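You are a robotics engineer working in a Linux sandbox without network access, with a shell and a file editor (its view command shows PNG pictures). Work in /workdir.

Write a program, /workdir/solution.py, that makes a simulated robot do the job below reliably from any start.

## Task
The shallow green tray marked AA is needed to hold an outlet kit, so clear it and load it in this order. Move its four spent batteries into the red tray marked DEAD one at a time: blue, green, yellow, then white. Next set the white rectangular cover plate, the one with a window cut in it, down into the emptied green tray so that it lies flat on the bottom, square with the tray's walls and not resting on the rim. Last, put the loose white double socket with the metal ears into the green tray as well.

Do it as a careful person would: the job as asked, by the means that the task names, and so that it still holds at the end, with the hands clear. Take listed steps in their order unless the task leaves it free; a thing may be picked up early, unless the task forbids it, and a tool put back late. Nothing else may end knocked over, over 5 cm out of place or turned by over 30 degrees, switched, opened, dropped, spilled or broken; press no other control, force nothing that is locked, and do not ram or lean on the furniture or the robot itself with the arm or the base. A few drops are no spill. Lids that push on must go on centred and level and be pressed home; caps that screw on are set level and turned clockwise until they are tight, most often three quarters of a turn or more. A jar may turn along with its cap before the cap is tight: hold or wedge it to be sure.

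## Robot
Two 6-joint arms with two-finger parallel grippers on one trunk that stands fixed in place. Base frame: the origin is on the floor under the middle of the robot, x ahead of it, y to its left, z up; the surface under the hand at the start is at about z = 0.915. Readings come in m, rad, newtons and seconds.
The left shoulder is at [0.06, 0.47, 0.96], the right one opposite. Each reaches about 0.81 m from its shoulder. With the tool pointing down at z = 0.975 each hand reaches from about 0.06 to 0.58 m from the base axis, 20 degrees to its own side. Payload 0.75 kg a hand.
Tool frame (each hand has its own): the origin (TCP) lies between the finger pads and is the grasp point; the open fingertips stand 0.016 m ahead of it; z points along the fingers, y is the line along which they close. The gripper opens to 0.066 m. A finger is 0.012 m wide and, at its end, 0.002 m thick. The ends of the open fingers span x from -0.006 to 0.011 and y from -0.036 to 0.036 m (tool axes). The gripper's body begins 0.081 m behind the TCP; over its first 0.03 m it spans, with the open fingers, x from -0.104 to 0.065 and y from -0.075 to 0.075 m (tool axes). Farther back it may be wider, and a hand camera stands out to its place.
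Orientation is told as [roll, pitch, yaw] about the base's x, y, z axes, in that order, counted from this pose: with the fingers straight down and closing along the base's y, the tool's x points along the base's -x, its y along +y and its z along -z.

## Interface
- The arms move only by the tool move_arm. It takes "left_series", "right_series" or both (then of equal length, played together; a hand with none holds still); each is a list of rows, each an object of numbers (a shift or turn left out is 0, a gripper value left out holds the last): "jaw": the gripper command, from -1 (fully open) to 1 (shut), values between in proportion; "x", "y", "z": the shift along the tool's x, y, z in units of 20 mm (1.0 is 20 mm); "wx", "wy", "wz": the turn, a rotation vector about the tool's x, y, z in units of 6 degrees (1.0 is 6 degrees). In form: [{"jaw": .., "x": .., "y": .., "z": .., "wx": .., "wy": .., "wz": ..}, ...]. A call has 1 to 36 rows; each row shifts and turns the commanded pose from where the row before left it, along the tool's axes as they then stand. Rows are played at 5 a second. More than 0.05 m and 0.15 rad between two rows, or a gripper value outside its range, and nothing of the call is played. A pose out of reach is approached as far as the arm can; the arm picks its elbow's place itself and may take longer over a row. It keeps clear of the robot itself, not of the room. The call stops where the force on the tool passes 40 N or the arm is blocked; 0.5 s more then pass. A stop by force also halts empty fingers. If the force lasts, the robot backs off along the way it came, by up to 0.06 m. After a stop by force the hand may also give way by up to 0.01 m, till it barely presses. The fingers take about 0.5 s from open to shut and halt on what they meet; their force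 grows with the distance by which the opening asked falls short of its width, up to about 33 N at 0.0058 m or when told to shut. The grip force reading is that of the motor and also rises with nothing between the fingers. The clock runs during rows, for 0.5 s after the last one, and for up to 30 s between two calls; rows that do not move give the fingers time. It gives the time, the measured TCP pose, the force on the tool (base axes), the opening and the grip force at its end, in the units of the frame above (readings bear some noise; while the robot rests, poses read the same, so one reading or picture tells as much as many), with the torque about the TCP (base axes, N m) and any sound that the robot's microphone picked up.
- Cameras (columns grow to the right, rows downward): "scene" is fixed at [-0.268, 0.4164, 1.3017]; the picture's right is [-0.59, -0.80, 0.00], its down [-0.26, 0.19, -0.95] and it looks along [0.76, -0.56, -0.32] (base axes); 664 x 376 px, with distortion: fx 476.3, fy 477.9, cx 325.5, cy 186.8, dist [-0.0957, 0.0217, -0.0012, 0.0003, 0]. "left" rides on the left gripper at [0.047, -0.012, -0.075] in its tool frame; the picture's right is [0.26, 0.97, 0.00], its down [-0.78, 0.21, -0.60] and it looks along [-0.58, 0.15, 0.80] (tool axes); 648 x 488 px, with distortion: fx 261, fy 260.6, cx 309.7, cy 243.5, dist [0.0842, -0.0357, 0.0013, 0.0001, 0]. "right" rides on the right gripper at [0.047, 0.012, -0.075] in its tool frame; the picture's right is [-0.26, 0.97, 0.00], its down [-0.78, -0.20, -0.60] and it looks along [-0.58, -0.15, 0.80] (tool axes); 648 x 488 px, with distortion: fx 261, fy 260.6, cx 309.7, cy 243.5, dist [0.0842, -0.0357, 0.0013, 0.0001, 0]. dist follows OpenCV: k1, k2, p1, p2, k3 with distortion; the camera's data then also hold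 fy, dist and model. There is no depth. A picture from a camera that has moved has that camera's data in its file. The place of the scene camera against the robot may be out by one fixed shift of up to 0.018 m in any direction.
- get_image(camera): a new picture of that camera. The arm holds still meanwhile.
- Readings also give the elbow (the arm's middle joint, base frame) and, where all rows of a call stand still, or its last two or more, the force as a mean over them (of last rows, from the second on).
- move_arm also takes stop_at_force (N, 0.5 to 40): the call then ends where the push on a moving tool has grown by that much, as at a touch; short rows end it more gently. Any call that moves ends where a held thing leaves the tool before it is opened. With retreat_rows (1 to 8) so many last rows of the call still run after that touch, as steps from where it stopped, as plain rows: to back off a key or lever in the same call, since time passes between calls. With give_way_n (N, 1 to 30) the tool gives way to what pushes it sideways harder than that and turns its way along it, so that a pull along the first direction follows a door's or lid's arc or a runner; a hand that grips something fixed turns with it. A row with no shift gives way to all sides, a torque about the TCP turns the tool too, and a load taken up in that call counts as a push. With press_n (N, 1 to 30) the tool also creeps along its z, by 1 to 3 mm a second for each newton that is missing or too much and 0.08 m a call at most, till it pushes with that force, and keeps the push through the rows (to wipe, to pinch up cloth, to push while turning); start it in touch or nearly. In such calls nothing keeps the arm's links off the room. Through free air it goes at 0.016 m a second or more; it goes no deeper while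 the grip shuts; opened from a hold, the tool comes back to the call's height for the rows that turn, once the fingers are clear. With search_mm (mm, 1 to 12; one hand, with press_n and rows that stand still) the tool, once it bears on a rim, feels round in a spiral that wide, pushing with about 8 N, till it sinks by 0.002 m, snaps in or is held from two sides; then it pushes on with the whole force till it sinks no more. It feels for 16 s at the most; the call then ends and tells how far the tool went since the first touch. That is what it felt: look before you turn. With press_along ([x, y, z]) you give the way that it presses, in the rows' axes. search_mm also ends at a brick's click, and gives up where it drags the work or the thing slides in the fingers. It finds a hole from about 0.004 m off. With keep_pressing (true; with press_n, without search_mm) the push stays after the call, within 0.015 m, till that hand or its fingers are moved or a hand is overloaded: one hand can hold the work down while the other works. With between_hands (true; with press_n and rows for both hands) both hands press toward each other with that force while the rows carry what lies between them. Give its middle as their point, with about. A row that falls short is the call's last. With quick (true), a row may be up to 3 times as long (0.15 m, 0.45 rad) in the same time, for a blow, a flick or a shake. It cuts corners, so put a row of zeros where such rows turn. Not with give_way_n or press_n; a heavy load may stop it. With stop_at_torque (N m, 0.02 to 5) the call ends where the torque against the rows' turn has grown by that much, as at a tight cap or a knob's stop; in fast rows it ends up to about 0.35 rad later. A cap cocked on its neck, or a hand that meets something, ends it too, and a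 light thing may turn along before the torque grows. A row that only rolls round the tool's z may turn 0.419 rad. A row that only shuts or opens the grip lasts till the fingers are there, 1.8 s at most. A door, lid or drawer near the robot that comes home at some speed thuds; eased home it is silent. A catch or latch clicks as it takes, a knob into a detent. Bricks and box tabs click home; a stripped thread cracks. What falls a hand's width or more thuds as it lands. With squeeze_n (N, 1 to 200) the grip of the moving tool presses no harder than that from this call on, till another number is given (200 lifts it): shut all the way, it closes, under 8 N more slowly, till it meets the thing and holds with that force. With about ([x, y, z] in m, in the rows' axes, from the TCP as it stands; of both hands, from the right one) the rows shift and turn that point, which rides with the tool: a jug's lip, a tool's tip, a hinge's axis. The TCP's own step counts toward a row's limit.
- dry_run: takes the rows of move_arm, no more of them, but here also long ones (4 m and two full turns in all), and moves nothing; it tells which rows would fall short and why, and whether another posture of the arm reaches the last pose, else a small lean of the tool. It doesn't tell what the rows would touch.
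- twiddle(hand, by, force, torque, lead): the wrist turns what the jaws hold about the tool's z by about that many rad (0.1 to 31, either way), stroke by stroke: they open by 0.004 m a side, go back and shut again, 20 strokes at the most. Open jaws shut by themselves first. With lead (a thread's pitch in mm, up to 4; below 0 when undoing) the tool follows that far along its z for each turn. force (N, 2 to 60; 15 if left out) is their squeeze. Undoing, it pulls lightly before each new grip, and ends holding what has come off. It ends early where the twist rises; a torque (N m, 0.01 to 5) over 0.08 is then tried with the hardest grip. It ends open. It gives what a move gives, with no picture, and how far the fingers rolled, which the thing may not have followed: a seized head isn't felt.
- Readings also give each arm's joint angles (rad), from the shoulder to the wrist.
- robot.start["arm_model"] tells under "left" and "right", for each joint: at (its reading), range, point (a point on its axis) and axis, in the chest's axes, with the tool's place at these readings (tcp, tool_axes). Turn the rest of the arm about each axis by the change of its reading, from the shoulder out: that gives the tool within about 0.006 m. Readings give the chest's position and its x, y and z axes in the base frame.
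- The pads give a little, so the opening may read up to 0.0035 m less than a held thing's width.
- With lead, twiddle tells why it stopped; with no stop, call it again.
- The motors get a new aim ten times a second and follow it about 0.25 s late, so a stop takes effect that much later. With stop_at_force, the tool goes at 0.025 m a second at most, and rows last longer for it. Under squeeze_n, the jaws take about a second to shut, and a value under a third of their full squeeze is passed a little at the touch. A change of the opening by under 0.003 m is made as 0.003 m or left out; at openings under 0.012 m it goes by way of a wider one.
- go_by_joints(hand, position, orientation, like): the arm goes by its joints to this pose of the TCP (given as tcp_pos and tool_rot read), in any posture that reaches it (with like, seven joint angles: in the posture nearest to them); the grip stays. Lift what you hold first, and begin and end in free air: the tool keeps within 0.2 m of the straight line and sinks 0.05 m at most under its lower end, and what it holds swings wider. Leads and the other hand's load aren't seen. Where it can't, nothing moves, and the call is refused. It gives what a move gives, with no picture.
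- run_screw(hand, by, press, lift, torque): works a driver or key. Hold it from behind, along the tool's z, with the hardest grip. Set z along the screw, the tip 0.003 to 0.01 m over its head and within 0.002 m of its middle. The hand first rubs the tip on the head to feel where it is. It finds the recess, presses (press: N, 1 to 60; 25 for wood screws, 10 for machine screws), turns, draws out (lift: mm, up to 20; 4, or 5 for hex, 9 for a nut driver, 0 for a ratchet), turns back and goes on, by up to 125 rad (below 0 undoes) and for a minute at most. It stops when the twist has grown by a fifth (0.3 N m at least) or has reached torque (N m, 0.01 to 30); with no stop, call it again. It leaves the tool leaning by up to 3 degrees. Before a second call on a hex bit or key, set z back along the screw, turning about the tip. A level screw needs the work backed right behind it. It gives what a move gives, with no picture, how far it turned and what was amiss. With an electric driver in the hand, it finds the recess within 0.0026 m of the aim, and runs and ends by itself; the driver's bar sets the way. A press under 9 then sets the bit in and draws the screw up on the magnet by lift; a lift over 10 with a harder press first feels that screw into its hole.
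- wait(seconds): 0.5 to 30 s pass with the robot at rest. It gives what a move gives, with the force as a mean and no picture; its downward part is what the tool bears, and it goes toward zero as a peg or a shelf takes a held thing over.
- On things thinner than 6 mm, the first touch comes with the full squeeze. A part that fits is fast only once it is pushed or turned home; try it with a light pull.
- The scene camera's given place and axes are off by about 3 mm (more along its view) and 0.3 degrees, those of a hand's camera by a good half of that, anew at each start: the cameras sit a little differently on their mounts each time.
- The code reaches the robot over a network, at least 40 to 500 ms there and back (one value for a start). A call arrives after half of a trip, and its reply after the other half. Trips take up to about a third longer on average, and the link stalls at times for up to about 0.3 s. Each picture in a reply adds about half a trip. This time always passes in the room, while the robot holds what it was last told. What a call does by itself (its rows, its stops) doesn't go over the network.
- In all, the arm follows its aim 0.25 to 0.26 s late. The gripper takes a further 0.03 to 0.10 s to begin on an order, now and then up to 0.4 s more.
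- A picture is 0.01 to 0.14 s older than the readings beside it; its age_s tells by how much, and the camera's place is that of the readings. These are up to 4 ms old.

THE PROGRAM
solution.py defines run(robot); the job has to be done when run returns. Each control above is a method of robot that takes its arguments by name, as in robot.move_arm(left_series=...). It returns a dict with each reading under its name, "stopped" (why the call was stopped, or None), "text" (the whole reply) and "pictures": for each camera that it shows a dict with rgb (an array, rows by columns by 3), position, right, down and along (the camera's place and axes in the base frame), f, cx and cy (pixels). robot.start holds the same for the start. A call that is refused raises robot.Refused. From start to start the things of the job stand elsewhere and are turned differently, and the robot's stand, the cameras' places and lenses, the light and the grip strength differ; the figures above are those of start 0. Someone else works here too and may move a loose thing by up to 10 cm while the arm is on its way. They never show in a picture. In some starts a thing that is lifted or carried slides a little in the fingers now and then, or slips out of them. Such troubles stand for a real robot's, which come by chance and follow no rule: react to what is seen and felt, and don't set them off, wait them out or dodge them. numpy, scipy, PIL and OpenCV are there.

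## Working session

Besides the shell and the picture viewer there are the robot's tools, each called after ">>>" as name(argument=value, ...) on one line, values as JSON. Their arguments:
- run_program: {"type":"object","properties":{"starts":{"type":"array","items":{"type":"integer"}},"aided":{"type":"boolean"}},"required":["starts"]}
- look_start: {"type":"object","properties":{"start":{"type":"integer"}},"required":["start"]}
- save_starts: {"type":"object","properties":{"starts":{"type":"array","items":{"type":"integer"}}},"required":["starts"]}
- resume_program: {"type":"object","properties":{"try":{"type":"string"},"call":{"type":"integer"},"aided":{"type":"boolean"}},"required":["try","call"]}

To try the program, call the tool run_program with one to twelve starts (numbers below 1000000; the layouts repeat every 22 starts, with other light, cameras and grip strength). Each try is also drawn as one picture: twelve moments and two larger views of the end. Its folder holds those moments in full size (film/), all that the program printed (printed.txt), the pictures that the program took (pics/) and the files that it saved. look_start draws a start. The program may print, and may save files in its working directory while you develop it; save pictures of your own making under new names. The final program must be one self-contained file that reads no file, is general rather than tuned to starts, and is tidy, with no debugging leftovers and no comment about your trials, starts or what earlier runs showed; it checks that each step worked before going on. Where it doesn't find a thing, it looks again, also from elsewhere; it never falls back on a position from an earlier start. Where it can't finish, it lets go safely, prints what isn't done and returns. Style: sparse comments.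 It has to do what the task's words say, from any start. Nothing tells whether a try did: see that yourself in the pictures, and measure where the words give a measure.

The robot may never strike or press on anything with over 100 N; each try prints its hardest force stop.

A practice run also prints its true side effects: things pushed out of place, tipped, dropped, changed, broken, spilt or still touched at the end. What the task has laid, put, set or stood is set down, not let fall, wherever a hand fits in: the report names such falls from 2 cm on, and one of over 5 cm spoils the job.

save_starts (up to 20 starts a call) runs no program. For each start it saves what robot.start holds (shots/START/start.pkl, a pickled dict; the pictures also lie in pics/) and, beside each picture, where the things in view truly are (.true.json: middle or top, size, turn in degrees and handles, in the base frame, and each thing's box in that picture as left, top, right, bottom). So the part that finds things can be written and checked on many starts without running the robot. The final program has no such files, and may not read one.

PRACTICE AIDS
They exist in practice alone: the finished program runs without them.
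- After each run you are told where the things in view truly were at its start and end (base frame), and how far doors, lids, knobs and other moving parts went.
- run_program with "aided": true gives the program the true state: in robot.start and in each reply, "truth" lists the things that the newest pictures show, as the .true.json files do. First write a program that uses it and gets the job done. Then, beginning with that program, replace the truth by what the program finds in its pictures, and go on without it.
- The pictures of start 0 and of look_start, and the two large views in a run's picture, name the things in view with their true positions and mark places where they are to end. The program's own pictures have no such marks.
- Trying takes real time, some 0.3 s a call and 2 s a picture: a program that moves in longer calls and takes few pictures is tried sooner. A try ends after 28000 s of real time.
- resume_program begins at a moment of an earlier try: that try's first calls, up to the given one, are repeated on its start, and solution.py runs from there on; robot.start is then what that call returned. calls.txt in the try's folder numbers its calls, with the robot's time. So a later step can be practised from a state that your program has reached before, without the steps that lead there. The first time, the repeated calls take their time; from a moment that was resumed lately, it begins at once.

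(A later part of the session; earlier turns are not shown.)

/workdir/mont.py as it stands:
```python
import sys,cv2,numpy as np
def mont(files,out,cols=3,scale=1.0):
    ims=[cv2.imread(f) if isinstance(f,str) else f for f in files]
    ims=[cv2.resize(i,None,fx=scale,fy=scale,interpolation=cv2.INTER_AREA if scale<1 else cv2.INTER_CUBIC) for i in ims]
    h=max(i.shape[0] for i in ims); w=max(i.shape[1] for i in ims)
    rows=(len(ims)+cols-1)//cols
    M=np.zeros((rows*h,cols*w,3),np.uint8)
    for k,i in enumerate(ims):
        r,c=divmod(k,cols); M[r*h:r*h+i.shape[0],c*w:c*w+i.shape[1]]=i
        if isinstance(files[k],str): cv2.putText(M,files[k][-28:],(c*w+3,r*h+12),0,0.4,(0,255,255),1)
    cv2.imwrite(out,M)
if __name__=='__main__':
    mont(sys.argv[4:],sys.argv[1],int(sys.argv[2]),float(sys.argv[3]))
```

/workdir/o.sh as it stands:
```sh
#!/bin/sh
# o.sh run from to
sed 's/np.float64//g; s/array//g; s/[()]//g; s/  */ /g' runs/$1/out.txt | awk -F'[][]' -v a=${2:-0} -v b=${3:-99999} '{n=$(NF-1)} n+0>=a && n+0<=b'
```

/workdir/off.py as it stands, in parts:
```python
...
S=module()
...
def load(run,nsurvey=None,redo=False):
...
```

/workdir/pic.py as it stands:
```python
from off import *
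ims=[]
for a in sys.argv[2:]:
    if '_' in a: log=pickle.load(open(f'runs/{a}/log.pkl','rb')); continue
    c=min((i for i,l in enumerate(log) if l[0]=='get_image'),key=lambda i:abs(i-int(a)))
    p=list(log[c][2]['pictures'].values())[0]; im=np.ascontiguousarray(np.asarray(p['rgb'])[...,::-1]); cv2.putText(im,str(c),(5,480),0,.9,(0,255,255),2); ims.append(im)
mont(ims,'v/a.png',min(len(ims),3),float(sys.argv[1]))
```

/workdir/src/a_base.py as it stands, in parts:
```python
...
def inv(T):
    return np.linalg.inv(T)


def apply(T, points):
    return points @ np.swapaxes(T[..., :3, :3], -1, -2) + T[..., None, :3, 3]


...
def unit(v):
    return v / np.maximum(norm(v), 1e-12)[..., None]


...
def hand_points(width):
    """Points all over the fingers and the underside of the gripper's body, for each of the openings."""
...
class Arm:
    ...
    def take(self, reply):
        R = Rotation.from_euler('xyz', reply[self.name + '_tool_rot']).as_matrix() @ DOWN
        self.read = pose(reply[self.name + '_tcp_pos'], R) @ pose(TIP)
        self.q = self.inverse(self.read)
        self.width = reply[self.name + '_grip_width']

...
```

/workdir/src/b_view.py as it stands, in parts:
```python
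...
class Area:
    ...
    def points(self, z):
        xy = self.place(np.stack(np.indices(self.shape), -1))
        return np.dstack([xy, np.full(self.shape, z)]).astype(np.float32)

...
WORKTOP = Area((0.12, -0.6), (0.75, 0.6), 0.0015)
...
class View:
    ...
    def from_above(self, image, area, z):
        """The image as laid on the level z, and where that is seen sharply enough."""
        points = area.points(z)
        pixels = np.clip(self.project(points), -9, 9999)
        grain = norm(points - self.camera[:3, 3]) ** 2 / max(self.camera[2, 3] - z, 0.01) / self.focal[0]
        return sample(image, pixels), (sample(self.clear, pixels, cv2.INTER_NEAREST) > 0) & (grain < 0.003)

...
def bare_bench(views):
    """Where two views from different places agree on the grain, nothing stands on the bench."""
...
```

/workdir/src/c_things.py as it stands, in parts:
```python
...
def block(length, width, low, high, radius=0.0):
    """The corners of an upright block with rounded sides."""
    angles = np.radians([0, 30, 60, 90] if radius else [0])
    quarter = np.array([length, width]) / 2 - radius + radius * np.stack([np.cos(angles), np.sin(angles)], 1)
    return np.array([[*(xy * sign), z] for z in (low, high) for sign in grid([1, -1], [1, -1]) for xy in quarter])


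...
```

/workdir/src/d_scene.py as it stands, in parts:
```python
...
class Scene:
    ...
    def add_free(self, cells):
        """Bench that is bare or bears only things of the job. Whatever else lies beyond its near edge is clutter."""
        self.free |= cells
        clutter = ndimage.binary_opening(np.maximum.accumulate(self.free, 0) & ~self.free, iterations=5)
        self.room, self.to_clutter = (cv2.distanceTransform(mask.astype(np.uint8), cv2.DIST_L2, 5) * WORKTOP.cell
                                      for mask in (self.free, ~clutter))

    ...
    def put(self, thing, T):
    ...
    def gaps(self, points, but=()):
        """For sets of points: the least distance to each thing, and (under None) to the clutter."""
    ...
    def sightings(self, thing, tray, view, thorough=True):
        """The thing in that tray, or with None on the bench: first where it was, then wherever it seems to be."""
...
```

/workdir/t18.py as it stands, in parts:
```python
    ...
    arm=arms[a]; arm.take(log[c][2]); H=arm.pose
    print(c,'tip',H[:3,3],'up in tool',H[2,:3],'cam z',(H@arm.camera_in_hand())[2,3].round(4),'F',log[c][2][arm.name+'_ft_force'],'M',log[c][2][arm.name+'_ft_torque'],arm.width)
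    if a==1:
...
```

>>> run_program(starts=[4,21,10,11,12,13,14,15], aided=true)

```text
start 4: the program ran to its end; ended at 398 s after 181 calls; force stops 1, the hardest at 46 N; side effects: none; picture: runs/012_start4/film.png
truly, at the start (base frame, m): AA battery middle [0.488, -0.011, 0.926], turned -96.0 degrees; parts bin middle [0.308, 0.193, 0.935], turned -92.0 degrees; AA battery middle [0.46, -0.008, 0.926], turned -96.0 degrees; AA battery middle [0.432, -0.006, 0.926], turned -96.0 degrees; AA battery middle [0.404, -0.003, 0.926], turned -96.0 degrees; cover plate middle [0.276, -0.258, 0.917], turned -139.0 degrees; aa bin top [0.448, -0.008, 0.919], turned 174.0 degrees; spare outlet middle [0.268, 0.066, 0.928], turned -53.0 degrees; parts bin middle [0.448, -0.008, 0.926], turned 174.0 degrees; wiring box middle [0.54, 0.15, 0.95], turned -5.0 degrees; outlet tester middle [0.531, -0.117, 0.933], turned -70.0 degrees; nine volt battery middle [0.53, -0.24, 0.923], turned -90.0 degrees; battery tester slider middle [0.57, -0.012, 0.942], slid to -0.0 (shut 0.0, open 0.024); voltage pen middle [0.526, 0.307, 0.925], turned -86.0 degrees; battery tester middle [0.58, 0.03, 0.93], turned -90.0 degrees; voltage pen power key middle [0.522, 0.36, 0.937], slid to -0.0 (shut 0.0, open 0.003)
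truly, at the end (base frame, m): AA battery middle [0.33, 0.193, 0.926], turned -80.0 degrees; parts bin middle [0.309, 0.191, 0.935], turned -92.0 degrees; AA battery middle [0.28, 0.204, 0.926], turned -99.0 degrees; AA battery middle [0.312, 0.172, 0.926], turned -98.0 degrees; AA battery middle [0.295, 0.191, 0.926], turned -100.0 degrees; cover plate middle [0.455, -0.011, 0.921], turned -96.0 degrees; aa bin top [0.454, -0.01, 0.919], turned 174.0 degrees; spare outlet middle [0.453, -0.013, 0.937], turned -82.0 degrees; parts bin middle [0.454, -0.01, 0.926], turned 174.0 degrees; voltage pen middle [0.526, 0.307, 0.925], turned -86.0 degrees; splicing stand middle [0.56, -0.39, 0.932], turned -10.0 degrees; battery pack middle [0.56, 0.55, 0.941], turned -90.0 degrees; warm white light bulb middle [0.607, -0.536, 0.942], turned -90.0 degrees; nine volt battery middle [0.53, -0.24, 0.923], turned -90.0 degrees; parts bin middle [0.61, -0.57, 0.93], turned -90.0 degrees; smoke alarm test button middle [0.62, -0.28, 0.945], slid to -0.0 (shut 0.0, open 0.003)
truly, parts that move: battery tester slider slides from 0 (shut) to 24 (open) mm: -0 at the start, -0 to -0 on the way, -0 at the end; voltage pen power key slides from 0 (shut) to 3 (open) mm: -0 at the start, -0 to -0 on the way, -0 at the end; label printer print key slides from 0 (shut) to 3 (open) mm: -0 at the start, -0 to -0 on the way, -0 at the end; smoke alarm test button slides from 0 (shut) to 3 (open) mm: -0 at the start, -0 to -0 on the way, -0 at the end; label printer word dial turns from 0 (shut) to 140 (open) degrees: 0 at the start, 0 to 0 on the way, 0 at the end; label printer switch turns from -7 (shut) to 7 (open) degrees: -7 at the start, -7 to -7 on the way, -7 at the end
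STOPPED stopped in row 1 (right hand): the force on the tool passed its limit  [140]
All done. [180]
real 730 s, cpu 63 s

start 21: the program ran to its end; ended at 489 s after 206 calls; force stops 0; side effects: none; picture: runs/012_start21/film.png
truly, at the start (base frame, m): AA battery middle [0.439, -0.185, 0.926], turned 19.0 degrees; parts bin middle [0.389, 0.154, 0.935], turned 53.0 degrees; AA battery middle [0.448, -0.212, 0.926], turned 19.0 degrees; AA battery middle [0.457, -0.238, 0.926], turned 19.0 degrees; AA battery middle [0.466, -0.265, 0.926], turned 19.0 degrees; cover plate middle [0.456, -0.371, 0.917], turned 74.0 degrees; aa bin top [0.453, -0.223, 0.919], turned -71.0 degrees; spare outlet middle [0.394, -0.023, 0.928], turned -166.0 degrees; parts bin middle [0.453, -0.223, 0.926], turned -71.0 degrees; battery pack middle [0.66, 0.45, 0.941], turned -90.0 degrees; outlet tester middle [0.631, -0.217, 0.933], turned -70.0 degrees; nine volt battery middle [0.63, -0.34, 0.923], turned -90.0 degrees; voltage pen middle [0.626, 0.207, 0.925], turned -86.0 degrees; shade carton middle [0.71, 0.735, 1.065], turned -90.0 degrees; plaid scarf middle [0.713, 0.744, 1.094], its own corners [[0.598, 0.876, 0.918], [0.591, 0.612, 0.92], [0.819, 0.607, 0.918], [0.813, 0.84, 0.918]], 31% lying open; battery tester slider middle [0.67, -0.112, 0.942], slid to -0.0 (shut 0.0, open 0.024)
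truly, at the end (base frame, m): AA battery middle [0.366, 0.155, 0.926], turned 59.0 degrees; parts bin middle [0.389, 0.154, 0.935], turned 53.0 degrees; AA battery middle [0.387, 0.158, 0.926], turned 54.0 degrees; AA battery middle [0.408, 0.123, 0.926], turned 53.0 degrees; AA battery middle [0.398, 0.134, 0.926], turned 49.0 degrees; cover plate middle [0.453, -0.225, 0.921], turned -162.0 degrees; aa bin top [0.453, -0.224, 0.919], turned -71.0 degrees; spare outlet middle [0.454, -0.225, 0.937], turned -174.0 degrees; parts bin middle [0.453, -0.224, 0.926], turned -71.0 degrees; nine volt battery middle [0.63, -0.34, 0.923], turned -90.0 degrees; battery pack middle [0.66, 0.45, 0.941], turned -90.0 degrees; voltage pen power key middle [0.622, 0.26, 0.937], slid to -0.0 (shut 0.0, open 0.003); splicing stand middle [0.66, -0.49, 0.932], turned -10.0 degrees
truly, parts that move: battery tester slider slides from 0 (shut) to 24 (open) mm: -0 at the start, -0 to -0 on the way, -0 at the end; label printer print key slides from 0 (shut) to 3 (open) mm: -0 at the start, -0 to -0 on the way, -0 at the end; label printer word dial turns from 0 (shut) to 140 (open) degrees: 0 at the start, 0 to 0 on the way, 0 at the end; label printer switch turns from -7 (shut) to 7 (open) degrees: -7 at the start, -7 to -7 on the way, -7 at the end; voltage pen power key slides from 0 (shut) to 3 (open) mm: -0 at the start, -0 to -0 on the way, -0 at the end; smoke alarm test button slides from 0 (shut) to 3 (open) mm: -0 at the start, -0 to -0 on the way, -0 at the end
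STOPPED stopped in row 11 (right hand): the held thing left the tool; the comm [154]
Trying again: the cover plate is not in the fingers. [154]
All done. [205]
real 883 s, cpu 81 s

start 10: the program ran to its end; ended at 481 s after 230 calls; force stops 0; side effects: none; picture: runs/012_start10/film.png
truly, at the start (base frame, m): AA battery middle [0.45, 0.085, 0.926], turned 41.0 degrees; parts bin middle [0.403, 0.287, 0.935], turned 57.0 degrees; AA battery middle [0.468, 0.064, 0.926], turned 41.0 degrees; AA battery middle [0.487, 0.043, 0.926], turned 41.0 degrees; AA battery middle [0.505, 0.022, 0.926], turned 41.0 degrees; cover plate middle [0.344, -0.138, 0.917], turned 125.0 degrees; aa bin top [0.477, 0.055, 0.919], turned -49.0 degrees; spare outlet middle [0.344, 0.096, 0.928], turned -3.0 degrees; parts bin middle [0.477, 0.055, 0.926], turned -49.0 degrees; outlet tester middle [0.581, -0.067, 0.933], turned -70.0 degrees; nine volt battery middle [0.58, -0.19, 0.923], turned -90.0 degrees; wiring box middle [0.59, 0.2, 0.95], turned -5.0 degrees; battery tester slider middle [0.62, 0.038, 0.942], slid to -0.0 (shut 0.0, open 0.024); battery tester middle [0.63, 0.08, 0.93], turned -90.0 degrees; voltage pen middle [0.576, 0.357, 0.925], turned -86.0 degrees
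truly, at the end (base frame, m): AA battery middle [0.383, 0.301, 0.926], turned 55.0 degrees; parts bin middle [0.4, 0.288, 0.935], turned 57.0 degrees; AA battery middle [0.425, 0.282, 0.926], turned -122.0 degrees; AA battery middle [0.403, 0.288, 0.926], turned 57.0 degrees; AA battery middle [0.381, 0.265, 0.926], turned 149.0 degrees; cover plate middle [0.481, 0.05, 0.921], turned -138.0 degrees; aa bin top [0.478, 0.048, 0.919], turned -48.0 degrees; spare outlet middle [0.477, 0.049, 0.937], turned 54.0 degrees; parts bin middle [0.478, 0.048, 0.926], turned -48.0 degrees; voltage pen middle [0.576, 0.357, 0.925], turned -86.0 degrees; splicing stand middle [0.61, -0.34, 0.932], turned -10.0 degrees; warm white light bulb middle [0.657, -0.486, 0.942], turned -90.0 degrees; wiring box middle [0.59, 0.2, 0.95], turned -5.0 degrees; nine volt battery middle [0.58, -0.19, 0.923], turned -90.0 degrees; parts bin middle [0.66, -0.52, 0.93], turned -90.0 degrees
truly, parts that move: battery tester slider slides from 0 (shut) to 24 (open) mm: -0 at the start, -0 to -0 on the way, -0 at the end; smoke alarm test button slides from 0 (shut) to 3 (open) mm: -0 at the start, -0 to -0 on the way, -0 at the end; label printer print key slides from 0 (shut) to 3 (open) mm: -0 at the start, -0 to -0 on the way, -0 at the end; voltage pen power key slides from 0 (shut) to 3 (open) mm: -0 at the start, -0 to -0 on the way, -0 at the end; label printer word dial turns from 0 (shut) to 140 (open) degrees: 0 at the start, 0 to 0 on the way, 0 at the end; label printer switch turns from -7 (shut) to 7 (open) degrees: -7 at the start, -7 to -7 on the way, -7 at the end
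STOPPED stopped in row 7 (right hand): the held thing left the tool; the comma [148]
Trying again: the cover plate is not in the fingers. [148]
All done. [229]
real 892 s, cpu 91 s

start 11: the program ran to its end; ended at 495 s after 214 calls; force stops 0; side effects: none; picture: runs/012_start11/film.png
truly, at the start (base frame, m): AA battery middle [0.415, -0.068, 0.926], turned 60.0 degrees; parts bin middle [0.364, 0.069, 0.935], turned 58.0 degrees; AA battery middle [0.439, -0.082, 0.926], turned 60.0 degrees; AA battery middle [0.463, -0.097, 0.926], turned 60.0 degrees; AA battery middle [0.487, -0.111, 0.926], turned 60.0 degrees; cover plate middle [0.371, -0.275, 0.917], turned 105.0 degrees; spare outlet middle [0.298, -0.09, 0.928], turned -38.0 degrees; parts bin middle [0.45, -0.088, 0.926], turned -30.0 degrees; battery pack middle [0.56, 0.45, 0.941], turned -90.0 degrees; outlet tester middle [0.531, -0.217, 0.933], turned -70.0 degrees; voltage pen power key middle [0.522, 0.26, 0.937], slid to -0.0 (shut 0.0, open 0.003); shade carton middle [0.61, 0.735, 1.065], turned -90.0 degrees; plaid scarf middle [0.613, 0.745, 1.094], its own corners [[0.498, 0.877, 0.918], [0.491, 0.612, 0.92], [0.719, 0.607, 0.918], [0.712, 0.84, 0.918]], 31% lying open; voltage pen middle [0.526, 0.207, 0.925], turned -86.0 degrees; battery tester slider middle [0.57, -0.112, 0.942], slid to -0.0 (shut 0.0, open 0.024); nine volt battery middle [0.53, -0.34, 0.923], turned -90.0 degrees
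truly, at the end (base frame, m): parts bin middle [0.365, 0.064, 0.935], turned 57.0 degrees; AA battery middle [0.336, 0.067, 0.926], turned 65.0 degrees; AA battery middle [0.373, 0.047, 0.933], turned 55.0 degrees; cover plate middle [0.45, -0.089, 0.921], turned 60.0 degrees; aa bin top [0.45, -0.088, 0.919], turned -30.0 degrees; spare outlet middle [0.45, -0.087, 0.937], turned 44.0 degrees; parts bin middle [0.45, -0.088, 0.926], turned -30.0 degrees; nine volt battery middle [0.53, -0.34, 0.923], turned -90.0 degrees; splicing stand middle [0.56, -0.49, 0.932], turned -10.0 degrees; voltage pen power key middle [0.522, 0.26, 0.937], slid to -0.0 (shut 0.0, open 0.003); outlet tester middle [0.531, -0.217, 0.933], turned -70.0 degrees; voltage pen middle [0.526, 0.207, 0.925], turned -86.0 degrees; smoke alarm test button middle [0.62, -0.38, 0.945], slid to -0.0 (shut 0.0, open 0.003); warm white light bulb middle [0.607, -0.636, 0.942], turned -90.0 degrees; smoke alarm middle [0.65, -0.38, 0.93], turned -90.0 degrees; nine volt battery middle [0.674, -0.38, 0.953], turned -90.0 degrees
truly, parts that move: voltage pen power key slides from 0 (shut) to 3 (open) mm: -0 at the start, -0 to -0 on the way, -0 at the end; battery tester slider slides from 0 (shut) to 24 (open) mm: -0 at the start, -0 to -0 on the way, -0 at the end; label printer print key slides from 0 (shut) to 3 (open) mm: -0 at the start, -0 to -0 on the way, -0 at the end; label printer word dial turns from 0 (shut) to 140 (open) degrees: 0 at the start, 0 to 0 on the way, 0 at the end; label printer switch turns from -7 (shut) to 7 (open) degrees: -7 at the start, -7 to -7 on the way, -7 at the end; smoke alarm test button slides from 0 (shut) to 3 (open) mm: -0 at the start, -0 to -0 on the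 way, -0 at the end
Trying again: the fingers did not get round the socket. [182]
All done. [213]
real 922 s, cpu 96 s

start 12: the program ran to its end; ended at 454 s after 193 calls; force stops 0; side effects: none; picture: runs/012_start12/film.png
truly, at the start (base frame, m): AA battery middle [0.344, -0.054, 0.926], turned 119.0 degrees; parts bin middle [0.354, 0.217, 0.935], turned -69.0 degrees; AA battery middle [0.369, -0.041, 0.926], turned 119.0 degrees; AA battery middle [0.393, -0.027, 0.926], turned 119.0 degrees; AA battery middle [0.418, -0.014, 0.926], turned 119.0 degrees; cover plate middle [0.358, -0.207, 0.917], turned -20.0 degrees; aa bin top [0.379, -0.034, 0.919], turned 29.0 degrees; spare outlet middle [0.294, 0.094, 0.928], turned 64.0 degrees; parts bin middle [0.379, -0.034, 0.926], turned 29.0 degrees; outlet tester middle [0.531, -0.117, 0.933], turned -70.0 degrees; nine volt battery middle [0.53, -0.24, 0.923], turned -90.0 degrees; wiring box middle [0.54, 0.15, 0.95], turned -5.0 degrees; battery tester slider middle [0.57, -0.012, 0.942], slid to -0.0 (shut 0.0, open 0.024); battery tester middle [0.58, 0.03, 0.93], turned -90.0 degrees; smoke alarm test button middle [0.62, -0.28, 0.945], slid to -0.0 (shut 0.0, open 0.003); splicing stand middle [0.56, -0.39, 0.932], turned -10.0 degrees
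truly, at the end (base frame, m): parts bin middle [0.355, 0.216, 0.935], turned -70.0 degrees; AA battery middle [0.373, 0.238, 0.926], turned 119.0 degrees; cover plate middle [0.386, -0.034, 0.921], turned -61.0 degrees; aa bin top [0.386, -0.032, 0.919], turned 28.0 degrees; spare outlet middle [0.385, -0.031, 0.937], turned 105.0 degrees; parts bin middle [0.386, -0.032, 0.926], turned 28.0 degrees; voltage pen middle [0.526, 0.307, 0.925], turned -86.0 degrees; splicing stand middle [0.56, -0.39, 0.932], turned -10.0 degrees; battery pack middle [0.56, 0.55, 0.941], turned -90.0 degrees; warm white light bulb middle [0.607, -0.536, 0.942], turned -90.0 degrees; nine volt battery middle [0.53, -0.24, 0.923], turned -90.0 degrees; parts bin middle [0.61, -0.57, 0.93], turned -90.0 degrees; smoke alarm test button middle [0.62, -0.28, 0.945], slid to -0.0 (shut 0.0, open 0.003); daylight bulb middle [0.613, -0.604, 0.942], turned -90.0 degrees; wiring box middle [0.54, 0.15, 0.95], turned -5.0 degrees
truly, parts that move: battery tester slider slides from 0 (shut) to 24 (open) mm: -0 at the start, -0 to -0 on the way, -0 at the end; smoke alarm test button slides from 0 (shut) to 3 (open) mm: -0 at the start, -0 to -0 on the way, -0 at the end; voltage pen power key slides from 0 (shut) to 3 (open) mm: -0 at the start, -0 to -0 on the way, -0 at the end; label printer print key slides from 0 (shut) to 3 (open) mm: -0 at the start, -0 to -0 on the way, -0 at the end; label printer switch turns from -7 (shut) to 7 (open) degrees: -7 at the start, -7 to -7 on the way, -7 at the end; label printer word dial turns from 0 (shut) to 140 (open) degrees: 0 at the start, 0 to 0 on the way, 0 at the end; label printer lid turns from 0 (shut) to 100 (open) degrees: -0 at the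 start, -0 to -0 on the way, -0 at the end
Trying again: the cover plate has moved. [145]
STOPPED stopped in row 16 (right hand): the held thing left the tool; the comm [163]
Trying again: the cover plate is not in the fingers. [163]
All done. [191]
real 850 s, cpu 98 s

start 13: the program ran to its end; ended at 432 s after 194 calls; force stops 0; side effects: none; picture: runs/012_start13/film.png
truly, at the start (base frame, m): AA battery middle [0.409, -0.06, 0.926], turned 0.0 degrees; parts bin middle [0.382, 0.128, 0.935], turned 71.0 degrees; AA battery middle [0.409, -0.088, 0.926], turned 0.0 degrees; AA battery middle [0.409, -0.116, 0.926], turned 0.0 degrees; AA battery middle [0.409, -0.144, 0.926], turned 0.0 degrees; cover plate middle [0.265, -0.259, 0.917], turned 171.0 degrees; spare outlet middle [0.299, -0.086, 0.928], turned -117.0 degrees; parts bin middle [0.41, -0.1, 0.926], turned -90.0 degrees; battery pack middle [0.56, 0.45, 0.941], turned -90.0 degrees; outlet tester middle [0.531, -0.217, 0.933], turned -70.0 degrees; shade carton middle [0.61, 0.735, 1.065], turned -90.0 degrees; nine volt battery middle [0.53, -0.34, 0.923], turned -90.0 degrees; plaid scarf middle [0.613, 0.745, 1.094], its own corners [[0.498, 0.877, 0.918], [0.491, 0.612, 0.92], [0.719, 0.607, 0.918], [0.712, 0.84, 0.918]], 31% lying open; battery tester slider middle [0.57, -0.112, 0.942], slid to -0.0 (shut 0.0, open 0.024); voltage pen middle [0.526, 0.207, 0.925], turned -86.0 degrees; battery tester middle [0.58, -0.07, 0.93], turned -90.0 degrees
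truly, at the end (base frame, m): AA battery middle [0.356, 0.138, 0.926], turned 72.0 degrees; parts bin middle [0.382, 0.128, 0.935], turned 71.0 degrees; AA battery middle [0.401, 0.137, 0.926], turned -101.0 degrees; AA battery middle [0.376, 0.123, 0.926], turned 70.0 degrees; AA battery middle [0.407, 0.105, 0.926], turned 69.0 degrees; cover plate middle [0.414, -0.104, 0.921], turned 180.0 degrees; aa bin top [0.41, -0.104, 0.919], turned -90.0 degrees; spare outlet middle [0.41, -0.104, 0.937], turned -12.0 degrees; parts bin middle [0.41, -0.104, 0.926], turned -90.0 degrees; battery pack middle [0.56, 0.45, 0.941], turned -90.0 degrees; nine volt battery middle [0.53, -0.34, 0.923], turned -90.0 degrees; splicing stand middle [0.56, -0.49, 0.932], turned -10.0 degrees; voltage pen power key middle [0.522, 0.26, 0.937], slid to -0.0 (shut 0.0, open 0.003); outlet tester middle [0.531, -0.217, 0.933], turned -70.0 degrees; smoke alarm test button middle [0.62, -0.38, 0.945], slid to -0.0 (shut 0.0, open 0.003); voltage pen middle [0.526, 0.207, 0.925], turned -86.0 degrees
truly, parts that move: battery tester slider slides from 0 (shut) to 24 (open) mm: -0 at the start, -0 to -0 on the way, -0 at the end; smoke alarm test button slides from 0 (shut) to 3 (open) mm: -0 at the start, -0 to -0 on the way, -0 at the end; voltage pen power key slides from 0 (shut) to 3 (open) mm: -0 at the start, -0 to -0 on the way, -0 at the end; label printer word dial turns from 0 (shut) to 140 (open) degrees: 0 at the start, 0 to 0 on the way, 0 at the end; label printer switch turns from -7 (shut) to 7 (open) degrees: -7 at the start, -7 to -7 on the way, -7 at the end; label printer print key slides from 0 (shut) to 3 (open) mm: -0 at the start, -0 to -0 on the way, -0 at the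 end; peninsula drawer unit top drawer slides from 0 (shut) to 420 (open) mm: 0 at the start, 0 to 0 on the way, 0 at the end; label printer lid turns from 0 (shut) to 100 (open) degrees: -0 at the start, -0 to -0 on the way, -0 at the end
STOPPED stopped in row 13 (right hand): the held thing left the tool; the comm [147]
Trying again: the cover plate is not in the fingers. [147]
All done. [193]
real 780 s, cpu 80 s

start 14: the program ran to its end; ended at 790 s after 380 calls; force stops 0; side effects: none; picture: runs/012_start14/film.png
truly, at the start (base frame, m): AA battery middle [0.448, -0.079, 0.926], turned 93.0 degrees; parts bin middle [0.369, 0.143, 0.935], turned 104.0 degrees; AA battery middle [0.476, -0.077, 0.926], turned 93.0 degrees; AA battery middle [0.504, -0.076, 0.926], turned 93.0 degrees; AA battery middle [0.532, -0.074, 0.926], turned 93.0 degrees; cover plate middle [0.38, -0.181, 0.917], turned 86.0 degrees; aa bin top [0.488, -0.076, 0.919], turned 3.0 degrees; spare outlet middle [0.358, -0.008, 0.928], turned -26.0 degrees; parts bin middle [0.488, -0.076, 0.926], turned 3.0 degrees; outlet tester middle [0.581, -0.167, 0.933], turned -70.0 degrees; wiring box middle [0.59, 0.1, 0.95], turned -5.0 degrees; nine volt battery middle [0.58, -0.29, 0.923], turned -90.0 degrees; battery tester slider middle [0.62, -0.062, 0.942], slid to -0.0 (shut 0.0, open 0.024); voltage pen middle [0.576, 0.257, 0.925], turned -86.0 degrees; battery tester middle [0.63, -0.02, 0.93], turned -90.0 degrees; voltage pen power key middle [0.572, 0.31, 0.937], slid to -0.0 (shut 0.0, open 0.003)
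truly, at the end (base frame, m): AA battery middle [0.395, 0.15, 0.926], turned 102.0 degrees; parts bin middle [0.369, 0.143, 0.935], turned 104.0 degrees; AA battery middle [0.342, 0.153, 0.926], turned 90.0 degrees; AA battery middle [0.377, 0.129, 0.926], turned 93.0 degrees; AA battery middle [0.357, 0.137, 0.926], turned 81.0 degrees; cover plate middle [0.497, -0.084, 0.921], turned 94.0 degrees; aa bin top [0.497, -0.078, 0.919], turned 4.0 degrees; spare outlet middle [0.496, -0.077, 0.937], turned -75.0 degrees; parts bin middle [0.497, -0.078, 0.926], turned 4.0 degrees; outlet tester middle [0.581, -0.167, 0.933], turned -70.0 degrees; battery tester slider middle [0.62, -0.062, 0.942], slid to -0.0 (shut 0.0, open 0.024); battery tester middle [0.63, -0.02, 0.93], turned -90.0 degrees; nine volt battery middle [0.58, -0.29, 0.923], turned -90.0 degrees; wiring box middle [0.59, 0.1, 0.95], turned -5.0 degrees; smoke alarm test button middle [0.67, -0.33, 0.945], slid to -0.0 (shut 0.0, open 0.003); smoke alarm middle [0.7, -0.33, 0.93], turned -90.0 degrees
truly, parts that move: battery tester slider slides from 0 (shut) to 24 (open) mm: -0 at the start, -0 to -0 on the way, -0 at the end; voltage pen power key slides from 0 (shut) to 3 (open) mm: -0 at the start, -0 to -0 on the way, -0 at the end; label printer print key slides from 0 (shut) to 3 (open) mm: -0 at the start, -0 to -0 on the way, -0 at the end; smoke alarm test button slides from 0 (shut) to 3 (open) mm: -0 at the start, -0 to -0 on the way, -0 at the end; label printer word dial turns from 0 (shut) to 140 (open) degrees: 0 at the start, 0 to 0 on the way, 0 at the end; label printer switch turns from -7 (shut) to 7 (open) degrees: -7 at the start, -7 to -7 on the way, -7 at the end
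Trying again: the cover plate would not go down. [180]
Trying again: the socket would not go down. [231]
Trying again: the socket would not go down. [244]
Trying again: the socket would not go down. [257]
Trying again: the socket would not go down. [302]
Trying again: the socket would not go down. [315]
Trying again: the socket would not go down. [328]
ABORT too many calls [380]
real 1505 s, cpu 95 s

start 15: the program ran to its end; ended at 602 s after 248 calls; force stops 0; side effects: none; picture: runs/012_start15/film.png
truly, at the start (base frame, m): AA battery middle [0.468, -0.047, 0.926], turned -12.0 degrees; parts bin middle [0.355, 0.155, 0.935], turned 106.0 degrees; AA battery middle [0.462, -0.074, 0.926], turned -12.0 degrees; AA battery middle [0.456, -0.101, 0.926], turned -12.0 degrees; AA battery middle [0.45, -0.129, 0.926], turned -12.0 degrees; cover plate middle [0.372, -0.29, 0.917], turned 54.0 degrees; aa bin top [0.46, -0.086, 0.919], turned -102.0 degrees; spare outlet middle [0.34, 0.055, 0.928], turned -97.0 degrees; parts bin middle [0.46, -0.086, 0.926], turned -102.0 degrees; outlet tester middle [0.581, -0.217, 0.933], turned -70.0 degrees; wiring box middle [0.59, 0.05, 0.95], turned -5.0 degrees; nine volt battery middle [0.58, -0.34, 0.923], turned -90.0 degrees; battery tester slider middle [0.62, -0.112, 0.942], slid to -0.0 (shut 0.0, open 0.024); voltage pen middle [0.576, 0.207, 0.925], turned -86.0 degrees; voltage pen power key middle [0.572, 0.26, 0.937], slid to -0.0 (shut 0.0, open 0.003); battery tester middle [0.63, -0.07, 0.93], turned -90.0 degrees
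truly, at the end (base frame, m): AA battery middle [0.357, 0.121, 0.926], turned 8.0 degrees; parts bin middle [0.357, 0.154, 0.935], turned 106.0 degrees; AA battery middle [0.373, 0.168, 0.926], turned -69.0 degrees; AA battery middle [0.338, 0.161, 0.926], turned -84.0 degrees; AA battery middle [0.361, 0.159, 0.926], turned -70.0 degrees; cover plate middle [0.466, -0.09, 0.921], turned 168.0 degrees; aa bin top [0.462, -0.091, 0.919], turned -102.0 degrees; spare outlet middle [0.462, -0.092, 0.937], turned -24.0 degrees; parts bin middle [0.462, -0.091, 0.926], turned -102.0 degrees; nine volt battery middle [0.58, -0.34, 0.923], turned -90.0 degrees; splicing stand middle [0.61, -0.49, 0.932], turned -10.0 degrees; voltage pen power key middle [0.572, 0.26, 0.937], slid to -0.0 (shut 0.0, open 0.003); outlet tester middle [0.581, -0.217, 0.933], turned -70.0 degrees; voltage pen middle [0.576, 0.207, 0.925], turned -86.0 degrees; smoke alarm test button middle [0.67, -0.38, 0.945], slid to -0.0 (shut 0.0, open 0.003)
truly, parts that move: battery tester slider slides from 0 (shut) to 24 (open) mm: -0 at the start, -0 to -0 on the way, -0 at the end; voltage pen power key slides from 0 (shut) to 3 (open) mm: -0 at the start, -0 to -0 on the way, -0 at the end; smoke alarm test button slides from 0 (shut) to 3 (open) mm: -0 at the start, -0 to -0 on the way, -0 at the end; label printer print key slides from 0 (shut) to 3 (open) mm: -0 at the start, -0 to -0 on the way, -0 at the end; label printer word dial turns from 0 (shut) to 140 (open) degrees: 0 at the start, 0 to 0 on the way, 0 at the end; label printer switch turns from -7 (shut) to 7 (open) degrees: -7 at the start, -7 to -7 on the way, -7 at the end
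Trying again: the cover plate has moved. [192]
All done. [247]
real 1115 s, cpu 110 s
```

```bash
cd /workdir && ./o.sh 012_start14 165 246 | cut -c1-110 | grep -v "batt\|#view\|#find green\|red tray"; echo; ./o.sh 012_start4 134 146 | cut -c1-110| grep -v "#find\|#view"; echo; ./o.sh 012_start11 170 188 | cut -c1-110 | grep -v "batt\|#view\|tray\|plate"; python3 - <<'E'
import pickle,numpy as np
for s,c in ((4,140),(21,154),(10,148),(12,163),(13,147)):
    log=pickle.load(open(f'runs/012_start{s}/log.pkl','rb')); h='right'
    for i in range(c-2,c+1):
        k,a,o=log[i]
        if k=='move_arm': print(s,i,len(a[h+'_series']),round(o['time'],1),o[h+'_tcp_pos'],o[h+'_grip_width'],o[h+'_grip_force'],o[h+'_ft_force'])
E
python3 pic.py 0.7 012_start14 172 224 011_start11 176
```

```text
#lower 2.0 [3.7 4.2 0.7] [ 3.1 -2.5 0.5] [166]
#closed 0.0176 [4. 3.4 0.3] [167]
#held 0.56 0.99 [0.2 0.2 1. ] [-2.3 0.8 -0.1] [170]
#place green tray [ 0.498 -0.0782 0.926 ] 2.6 lean 20 [170]
#held 0.54 1.0 [-0.2 0.4 0.7] [ 0.6 0.8 -0.4] [173]
#follow green tray 0.08 1.0 [-0.9 -0.1 0. ] [173]
#near [ 0.4 0.2 11.4] [179]
Trying again: the cover plate would not go down. [180]
#held 0.55 0.97 [ 0.2 -0.2 -0.5] [-0.3 -0.3 0.2] [183]
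#place green tray [ 0.4979 -0.0778 0.9263] 2.5 lean 21 [183]
#held 0.57 1.0 [-0. 0.7 -2.4] [4.8 0.4 0.5] [186]
#follow green tray 0.06 1.0 [-0.6 -0.2 0. ] [186]
#near [-0.8 -1.6 5.1] [192]
#lower 1.0 [-3. 1.7 5.3] [ 2.4 -1.1 0.6] [195]
#lower 4.0 [-0.2 0. 2.8] [ 1.8 -1.7 0.1] [196]
#lower 6.8 [-0.5 0.6 0.8] [ 2. -1.4 0.1] [197]
#find cover plate 1.0, 1.0, [ 0.4976, -0.0804, 0.9215], 3.4, 0.0 [202]
#find socket 1.0, 1.0, [ 0.3576, -0.0085, 0.928 ], 63.9, 0.0 [204]
#pick socket right 0.8 w 0.034 0.052 lean 15 [[-1. -0.36 -0.32 0.08 1. -0.07]] [204]
#follow socket 1.0 1.0 [-0.2 0.7 0. ] [207]
#near [0.2 1.4 4.8] [213]
#lower 0 [0.3 0.7 4. ] [ 1.7 -1.2 0.4] [216]
#lower 3.0 [ 1.2 -0.4 0.8] [ 1.6 -1.5 -0. ] [217]
#closed 0.0331 [0.6 0.5 0.8] [218]
#held 0.72 1.0 [-0.2 0.7 -0.1] [ 0.3 -0.1 -0.1] [221]
#place green tray [ 0.4974 -0.0765 0.937 ] 16.1 lean 17 [221]
#held 0.74 0.97 [-0. 0. 0.1] [-0.1 -0. 0.2] [224]
#follow green tray 0.3 1.0 [ 0. -0.1 0. ] [224]
#near [-0.3 -0.9 8.2] [230]
Trying again: the socket would not go down. [231]
#held 0.72 0.93 [ 0.1 0.1 -0.1] [ 0.2 -0. -0.1] [234]
#find cover plate 1.0, 0.97, [ 0.4972, -0.0798, 0.9215], 3.3, 0.0 [234]
#place green tray [ 0.4971 -0.0756 0.937 ] 15.9 lean 17 [234]
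#held 0.75 0.95 [ 0. -0.1 -0. ] [ 0.1 -0.2 0.2] [237]
#follow green tray 0.32 1.0 [ 0.1 -1.1 0. ] [237]
#near [-0.8 -1.5 10.6] [243]
Trying again: the socket would not go down. [244]

#follow cover plate 0.68 1.0 [0.5 0.1 0. ] [134]
#near [ 0.6 0.7 -1. ] [136]
#lower 2.0 [1.4 1.2 1.6] [-0.1 -0.1 0.2] [137]
#lower 3.6 [1.6 1.2 1.6] [-0. -0.2 0.1] [138]
#lower 5.2 [1.4 1.3 1.7] [ 0.4 -0.6 0.4] [139]
STOPPED stopped in row 1 right hand: the force on the tool passed its limit [140]
#closed 0.0178 [-4.5 -3.8 1.3] [140]
#held 0.48 0.99 [ 1.2 0.8 -0.2] [-0.1 0.3 0.5] [144]
#place green tray [ 0.4536 -0.0123 0.9293] 174.5 lean 21 [144]

#find socket 1.0, 0.99, [ 0.2991, -0.0909, 0.928 ], 52.3, 0.0 [175]
#pick socket left 16.1 w 0.034 0.042 lean 44 [[-1. -0.88 0.95 -0.59 -0.43 1. ]] [175]
#follow socket 1.0 0.94 [1.8 1.6 0. ] [179]
#near [ 9.2 2.1 13.6] [181]
Trying again: the fingers did not get round the socket. [182]
#find socket 1.0, 0.99, [ 0.3007, -0.0897, 0.928 ], 52.5, 0.0 [186]
#pick socket right 15.3 w 0.034 0.0421 lean 25 [[-1. -0.32 0.53 -0.59 -0.41 1. ]] [186]
4 138 4 310.1 [0.2932, -0.2357, 0.9324] 0.0367 2.0 [2.8, 7.8, 22.5]
4 139 5 311.7 [0.293, -0.2357, 0.9325] 0.0367 2.3 [1.7, 6.8, 25.5]
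4 140 3 313.6 [0.2873, -0.2406, 0.9322] 0.0178 15.3 [1.1, 0.6, 0.6]
21 152 5 382.1 [0.4533, -0.3965, 0.9315] 0.0373 0.0 [5.7, 0.8, 10.7]
21 153 3 384.1 [0.4539, -0.3943, 0.9315] 0.0175 22.8 [5.5, 2.1, 8.3]
21 154 11 387.8 [0.4538, -0.3941, 1.016] 0.0 6.9 [-4.4, 0.1, -1.1]
10 146 4 307.5 [0.33, -0.1159, 0.933] 0.0359 0.0 [2.4, 3.4, 12.5]
10 147 3 309.4 [0.33, -0.1155, 0.933] 0.0175 22.6 [-1.2, 0.8, 10.6]
10 148 7 312.1 [0.3302, -0.1156, 0.9812] 0.0 7.2 [5.0, 6.8, 4.2]
12 161 14 370.5 [0.4233, -0.1956, 1.087] 0.0175 22.3 [-14.7, -6.5, -8.7]
12 163 16 375.6 [0.376, -0.0113, 0.9882] 0.0 5.7 [-9.5, -11.8, -6.9]
13 145 3 337.6 [0.2346, -0.2484, 0.9326] 0.0175 22.2 [-4.4, -1.7, 16.0]
13 146 7 339.8 [0.2342, -0.249, 0.9809] 0.0175 22.7 [2.6, 2.0, -9.3]
13 147 15 343.5 [0.3834, -0.2286, 1.0832] 0.0 12.2 [-1.2, -1.7, -1.6]Traceback (most recent call last):
  File "/workdir/pic.py", line 4, in <module>
    if '_' in a: log=pickle.load(open(f'runs/{a}/log.pkl','rb')); continue
                                 ~~~~^^^^^^^^^^^^^^^^^^^^^^^^^^
FileNotFoundError: [Errno 2] No such file or directory: 'runs/011_start11/log.pkl'
```

```bash
cd /workdir && export OMP_NUM_THREADS=1 && cat > t20.py <<'E'
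from off import *
np.set_printoptions(precision=3,suppress=True,linewidth=160)
import io,contextlib
ims=[]
for r in sys.argv[1:]:
    arms,views,log=load(r); sc=S.Scene(); sc.add_free(S.bare_bench(views[:16]))
    for thing in sc.things[:4]:
        found=[s for v in views[:16] for s in sc.sightings(thing,None,v,False) if s.score>.3]
        if found: sc.put(thing,max(found,key=lambda s:s.score).pose)
    acc=np.zeros(S.WORKTOP.shape+(3,)); w=np.zeros(S.WORKTOP.shape)+1e-9; P=S.WORKTOP.points(S.BENCH)
    for v in views[:16]:
        im,seen=v.from_above(v.rgb,S.WORKTOP,S.BENCH); k=seen*S.unit(v.camera[:3,3]-P)[...,2]**30; acc+=im*k[...,None]; w+=k
    im=(acc/w[...,None])[...,::-1].copy()
    im[sc.to_clutter==0]=im[sc.to_clutter==0]*.6+[100,0,100]; im[cv2.Canny(sc.free.astype(np.uint8)*255,10,100)>0]=(0,255,255)
    ims.append(np.ascontiguousarray(im[::-1,::-1].clip(0,255).astype(np.uint8)))
    if r=='012_start11':
        arm=arms[0]; arm.take(log[181][2]); H=arm.pose; print(H[:3,3],'up in tool',H[2,:3],log[181][2]['left_ft_force'],log[181][2]['left_ft_torque'])
        print({(t.name if t else None):g.round(4) for t,g in sc.gaps(S.apply(H,S.hand_points(arm.width))[None]).items()})
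        print('red rim in hand',S.apply(S.inv(H)@sc.red.pose,S.block(.1,.09,.02,.02))[:4])
mont(ims,'v/a.png',2,1)
E
python3 t20.py 012_start11 012_start14 012_start21 012_start4
./o.sh 012_start14 30 166 | grep "#pick\|#near\|#place" | cut -c1-64
```

```text
cal 0.20395576819196704
[ 0.317 -0.078  0.946] up in tool [ 0.684 -0.155 -0.713] [-9.1, 18.1, 7.8] [1.38, -0.51, -0.11]
{None: array([0.004]), 'green tray': array([0.028]), 'red tray': array([0.005]), 'cover plate': array([0.03]), 'socket': array([-0.002])}
red rim in hand [[-0.122  0.096 -0.15 ]
 [-0.136  0.008 -0.145]
 [-0.05   0.088 -0.08 ]
 [-0.065 -0.    -0.075]]
cal 0.22310155110988297
cal 0.2718924866883494
cal 0.23436240814952713
#pick blue battery right 8.9 w 0.014 0.0196 lean 11 [[-1. -0.66 
#near [ 0.2 -0.5 -1.3] [44]
#place red tray [0.3921 0.1456 0.9353] 100.9 lean 43 [49]
#near [-0.9 0.9 -1.3] [53]
#pick green battery left 7.1 w 0.014 0.0258 lean 38 [[-1. 0.72 0
#near [-0.1 1. -1.1] [74]
#place red tray [0.3465 0.1503 0.9314] 91.3 lean 27 [81]
#near [ 0.2 1.4 -1.6] [85]
#pick yellow battery right 8.0 w 0.014 0.0251 lean 19 [[-1. -0.2
#near [1. 0.7 0.7] [100]
#place red tray [0.3775 0.1286 0.9363] 88.5 lean 38 [107]
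#near [ 0.1 -0.8 -1.8] [111]
#pick white battery right 10.7 w 0.014 0.0272 lean 23 [[-1. -0.9
#near [1.3 1. 1.1] [126]
#place red tray [0.3581 0.1286 0.9363] 59.4 lean 36 [132]
#near [-0.2 0.1 5. ] [139]
#pick cover plate right 3.0 w 0.0185 0.0365 lean 12 [[-1. -0.53 
#near [ 1. 3.8 -4.1] [163]
```

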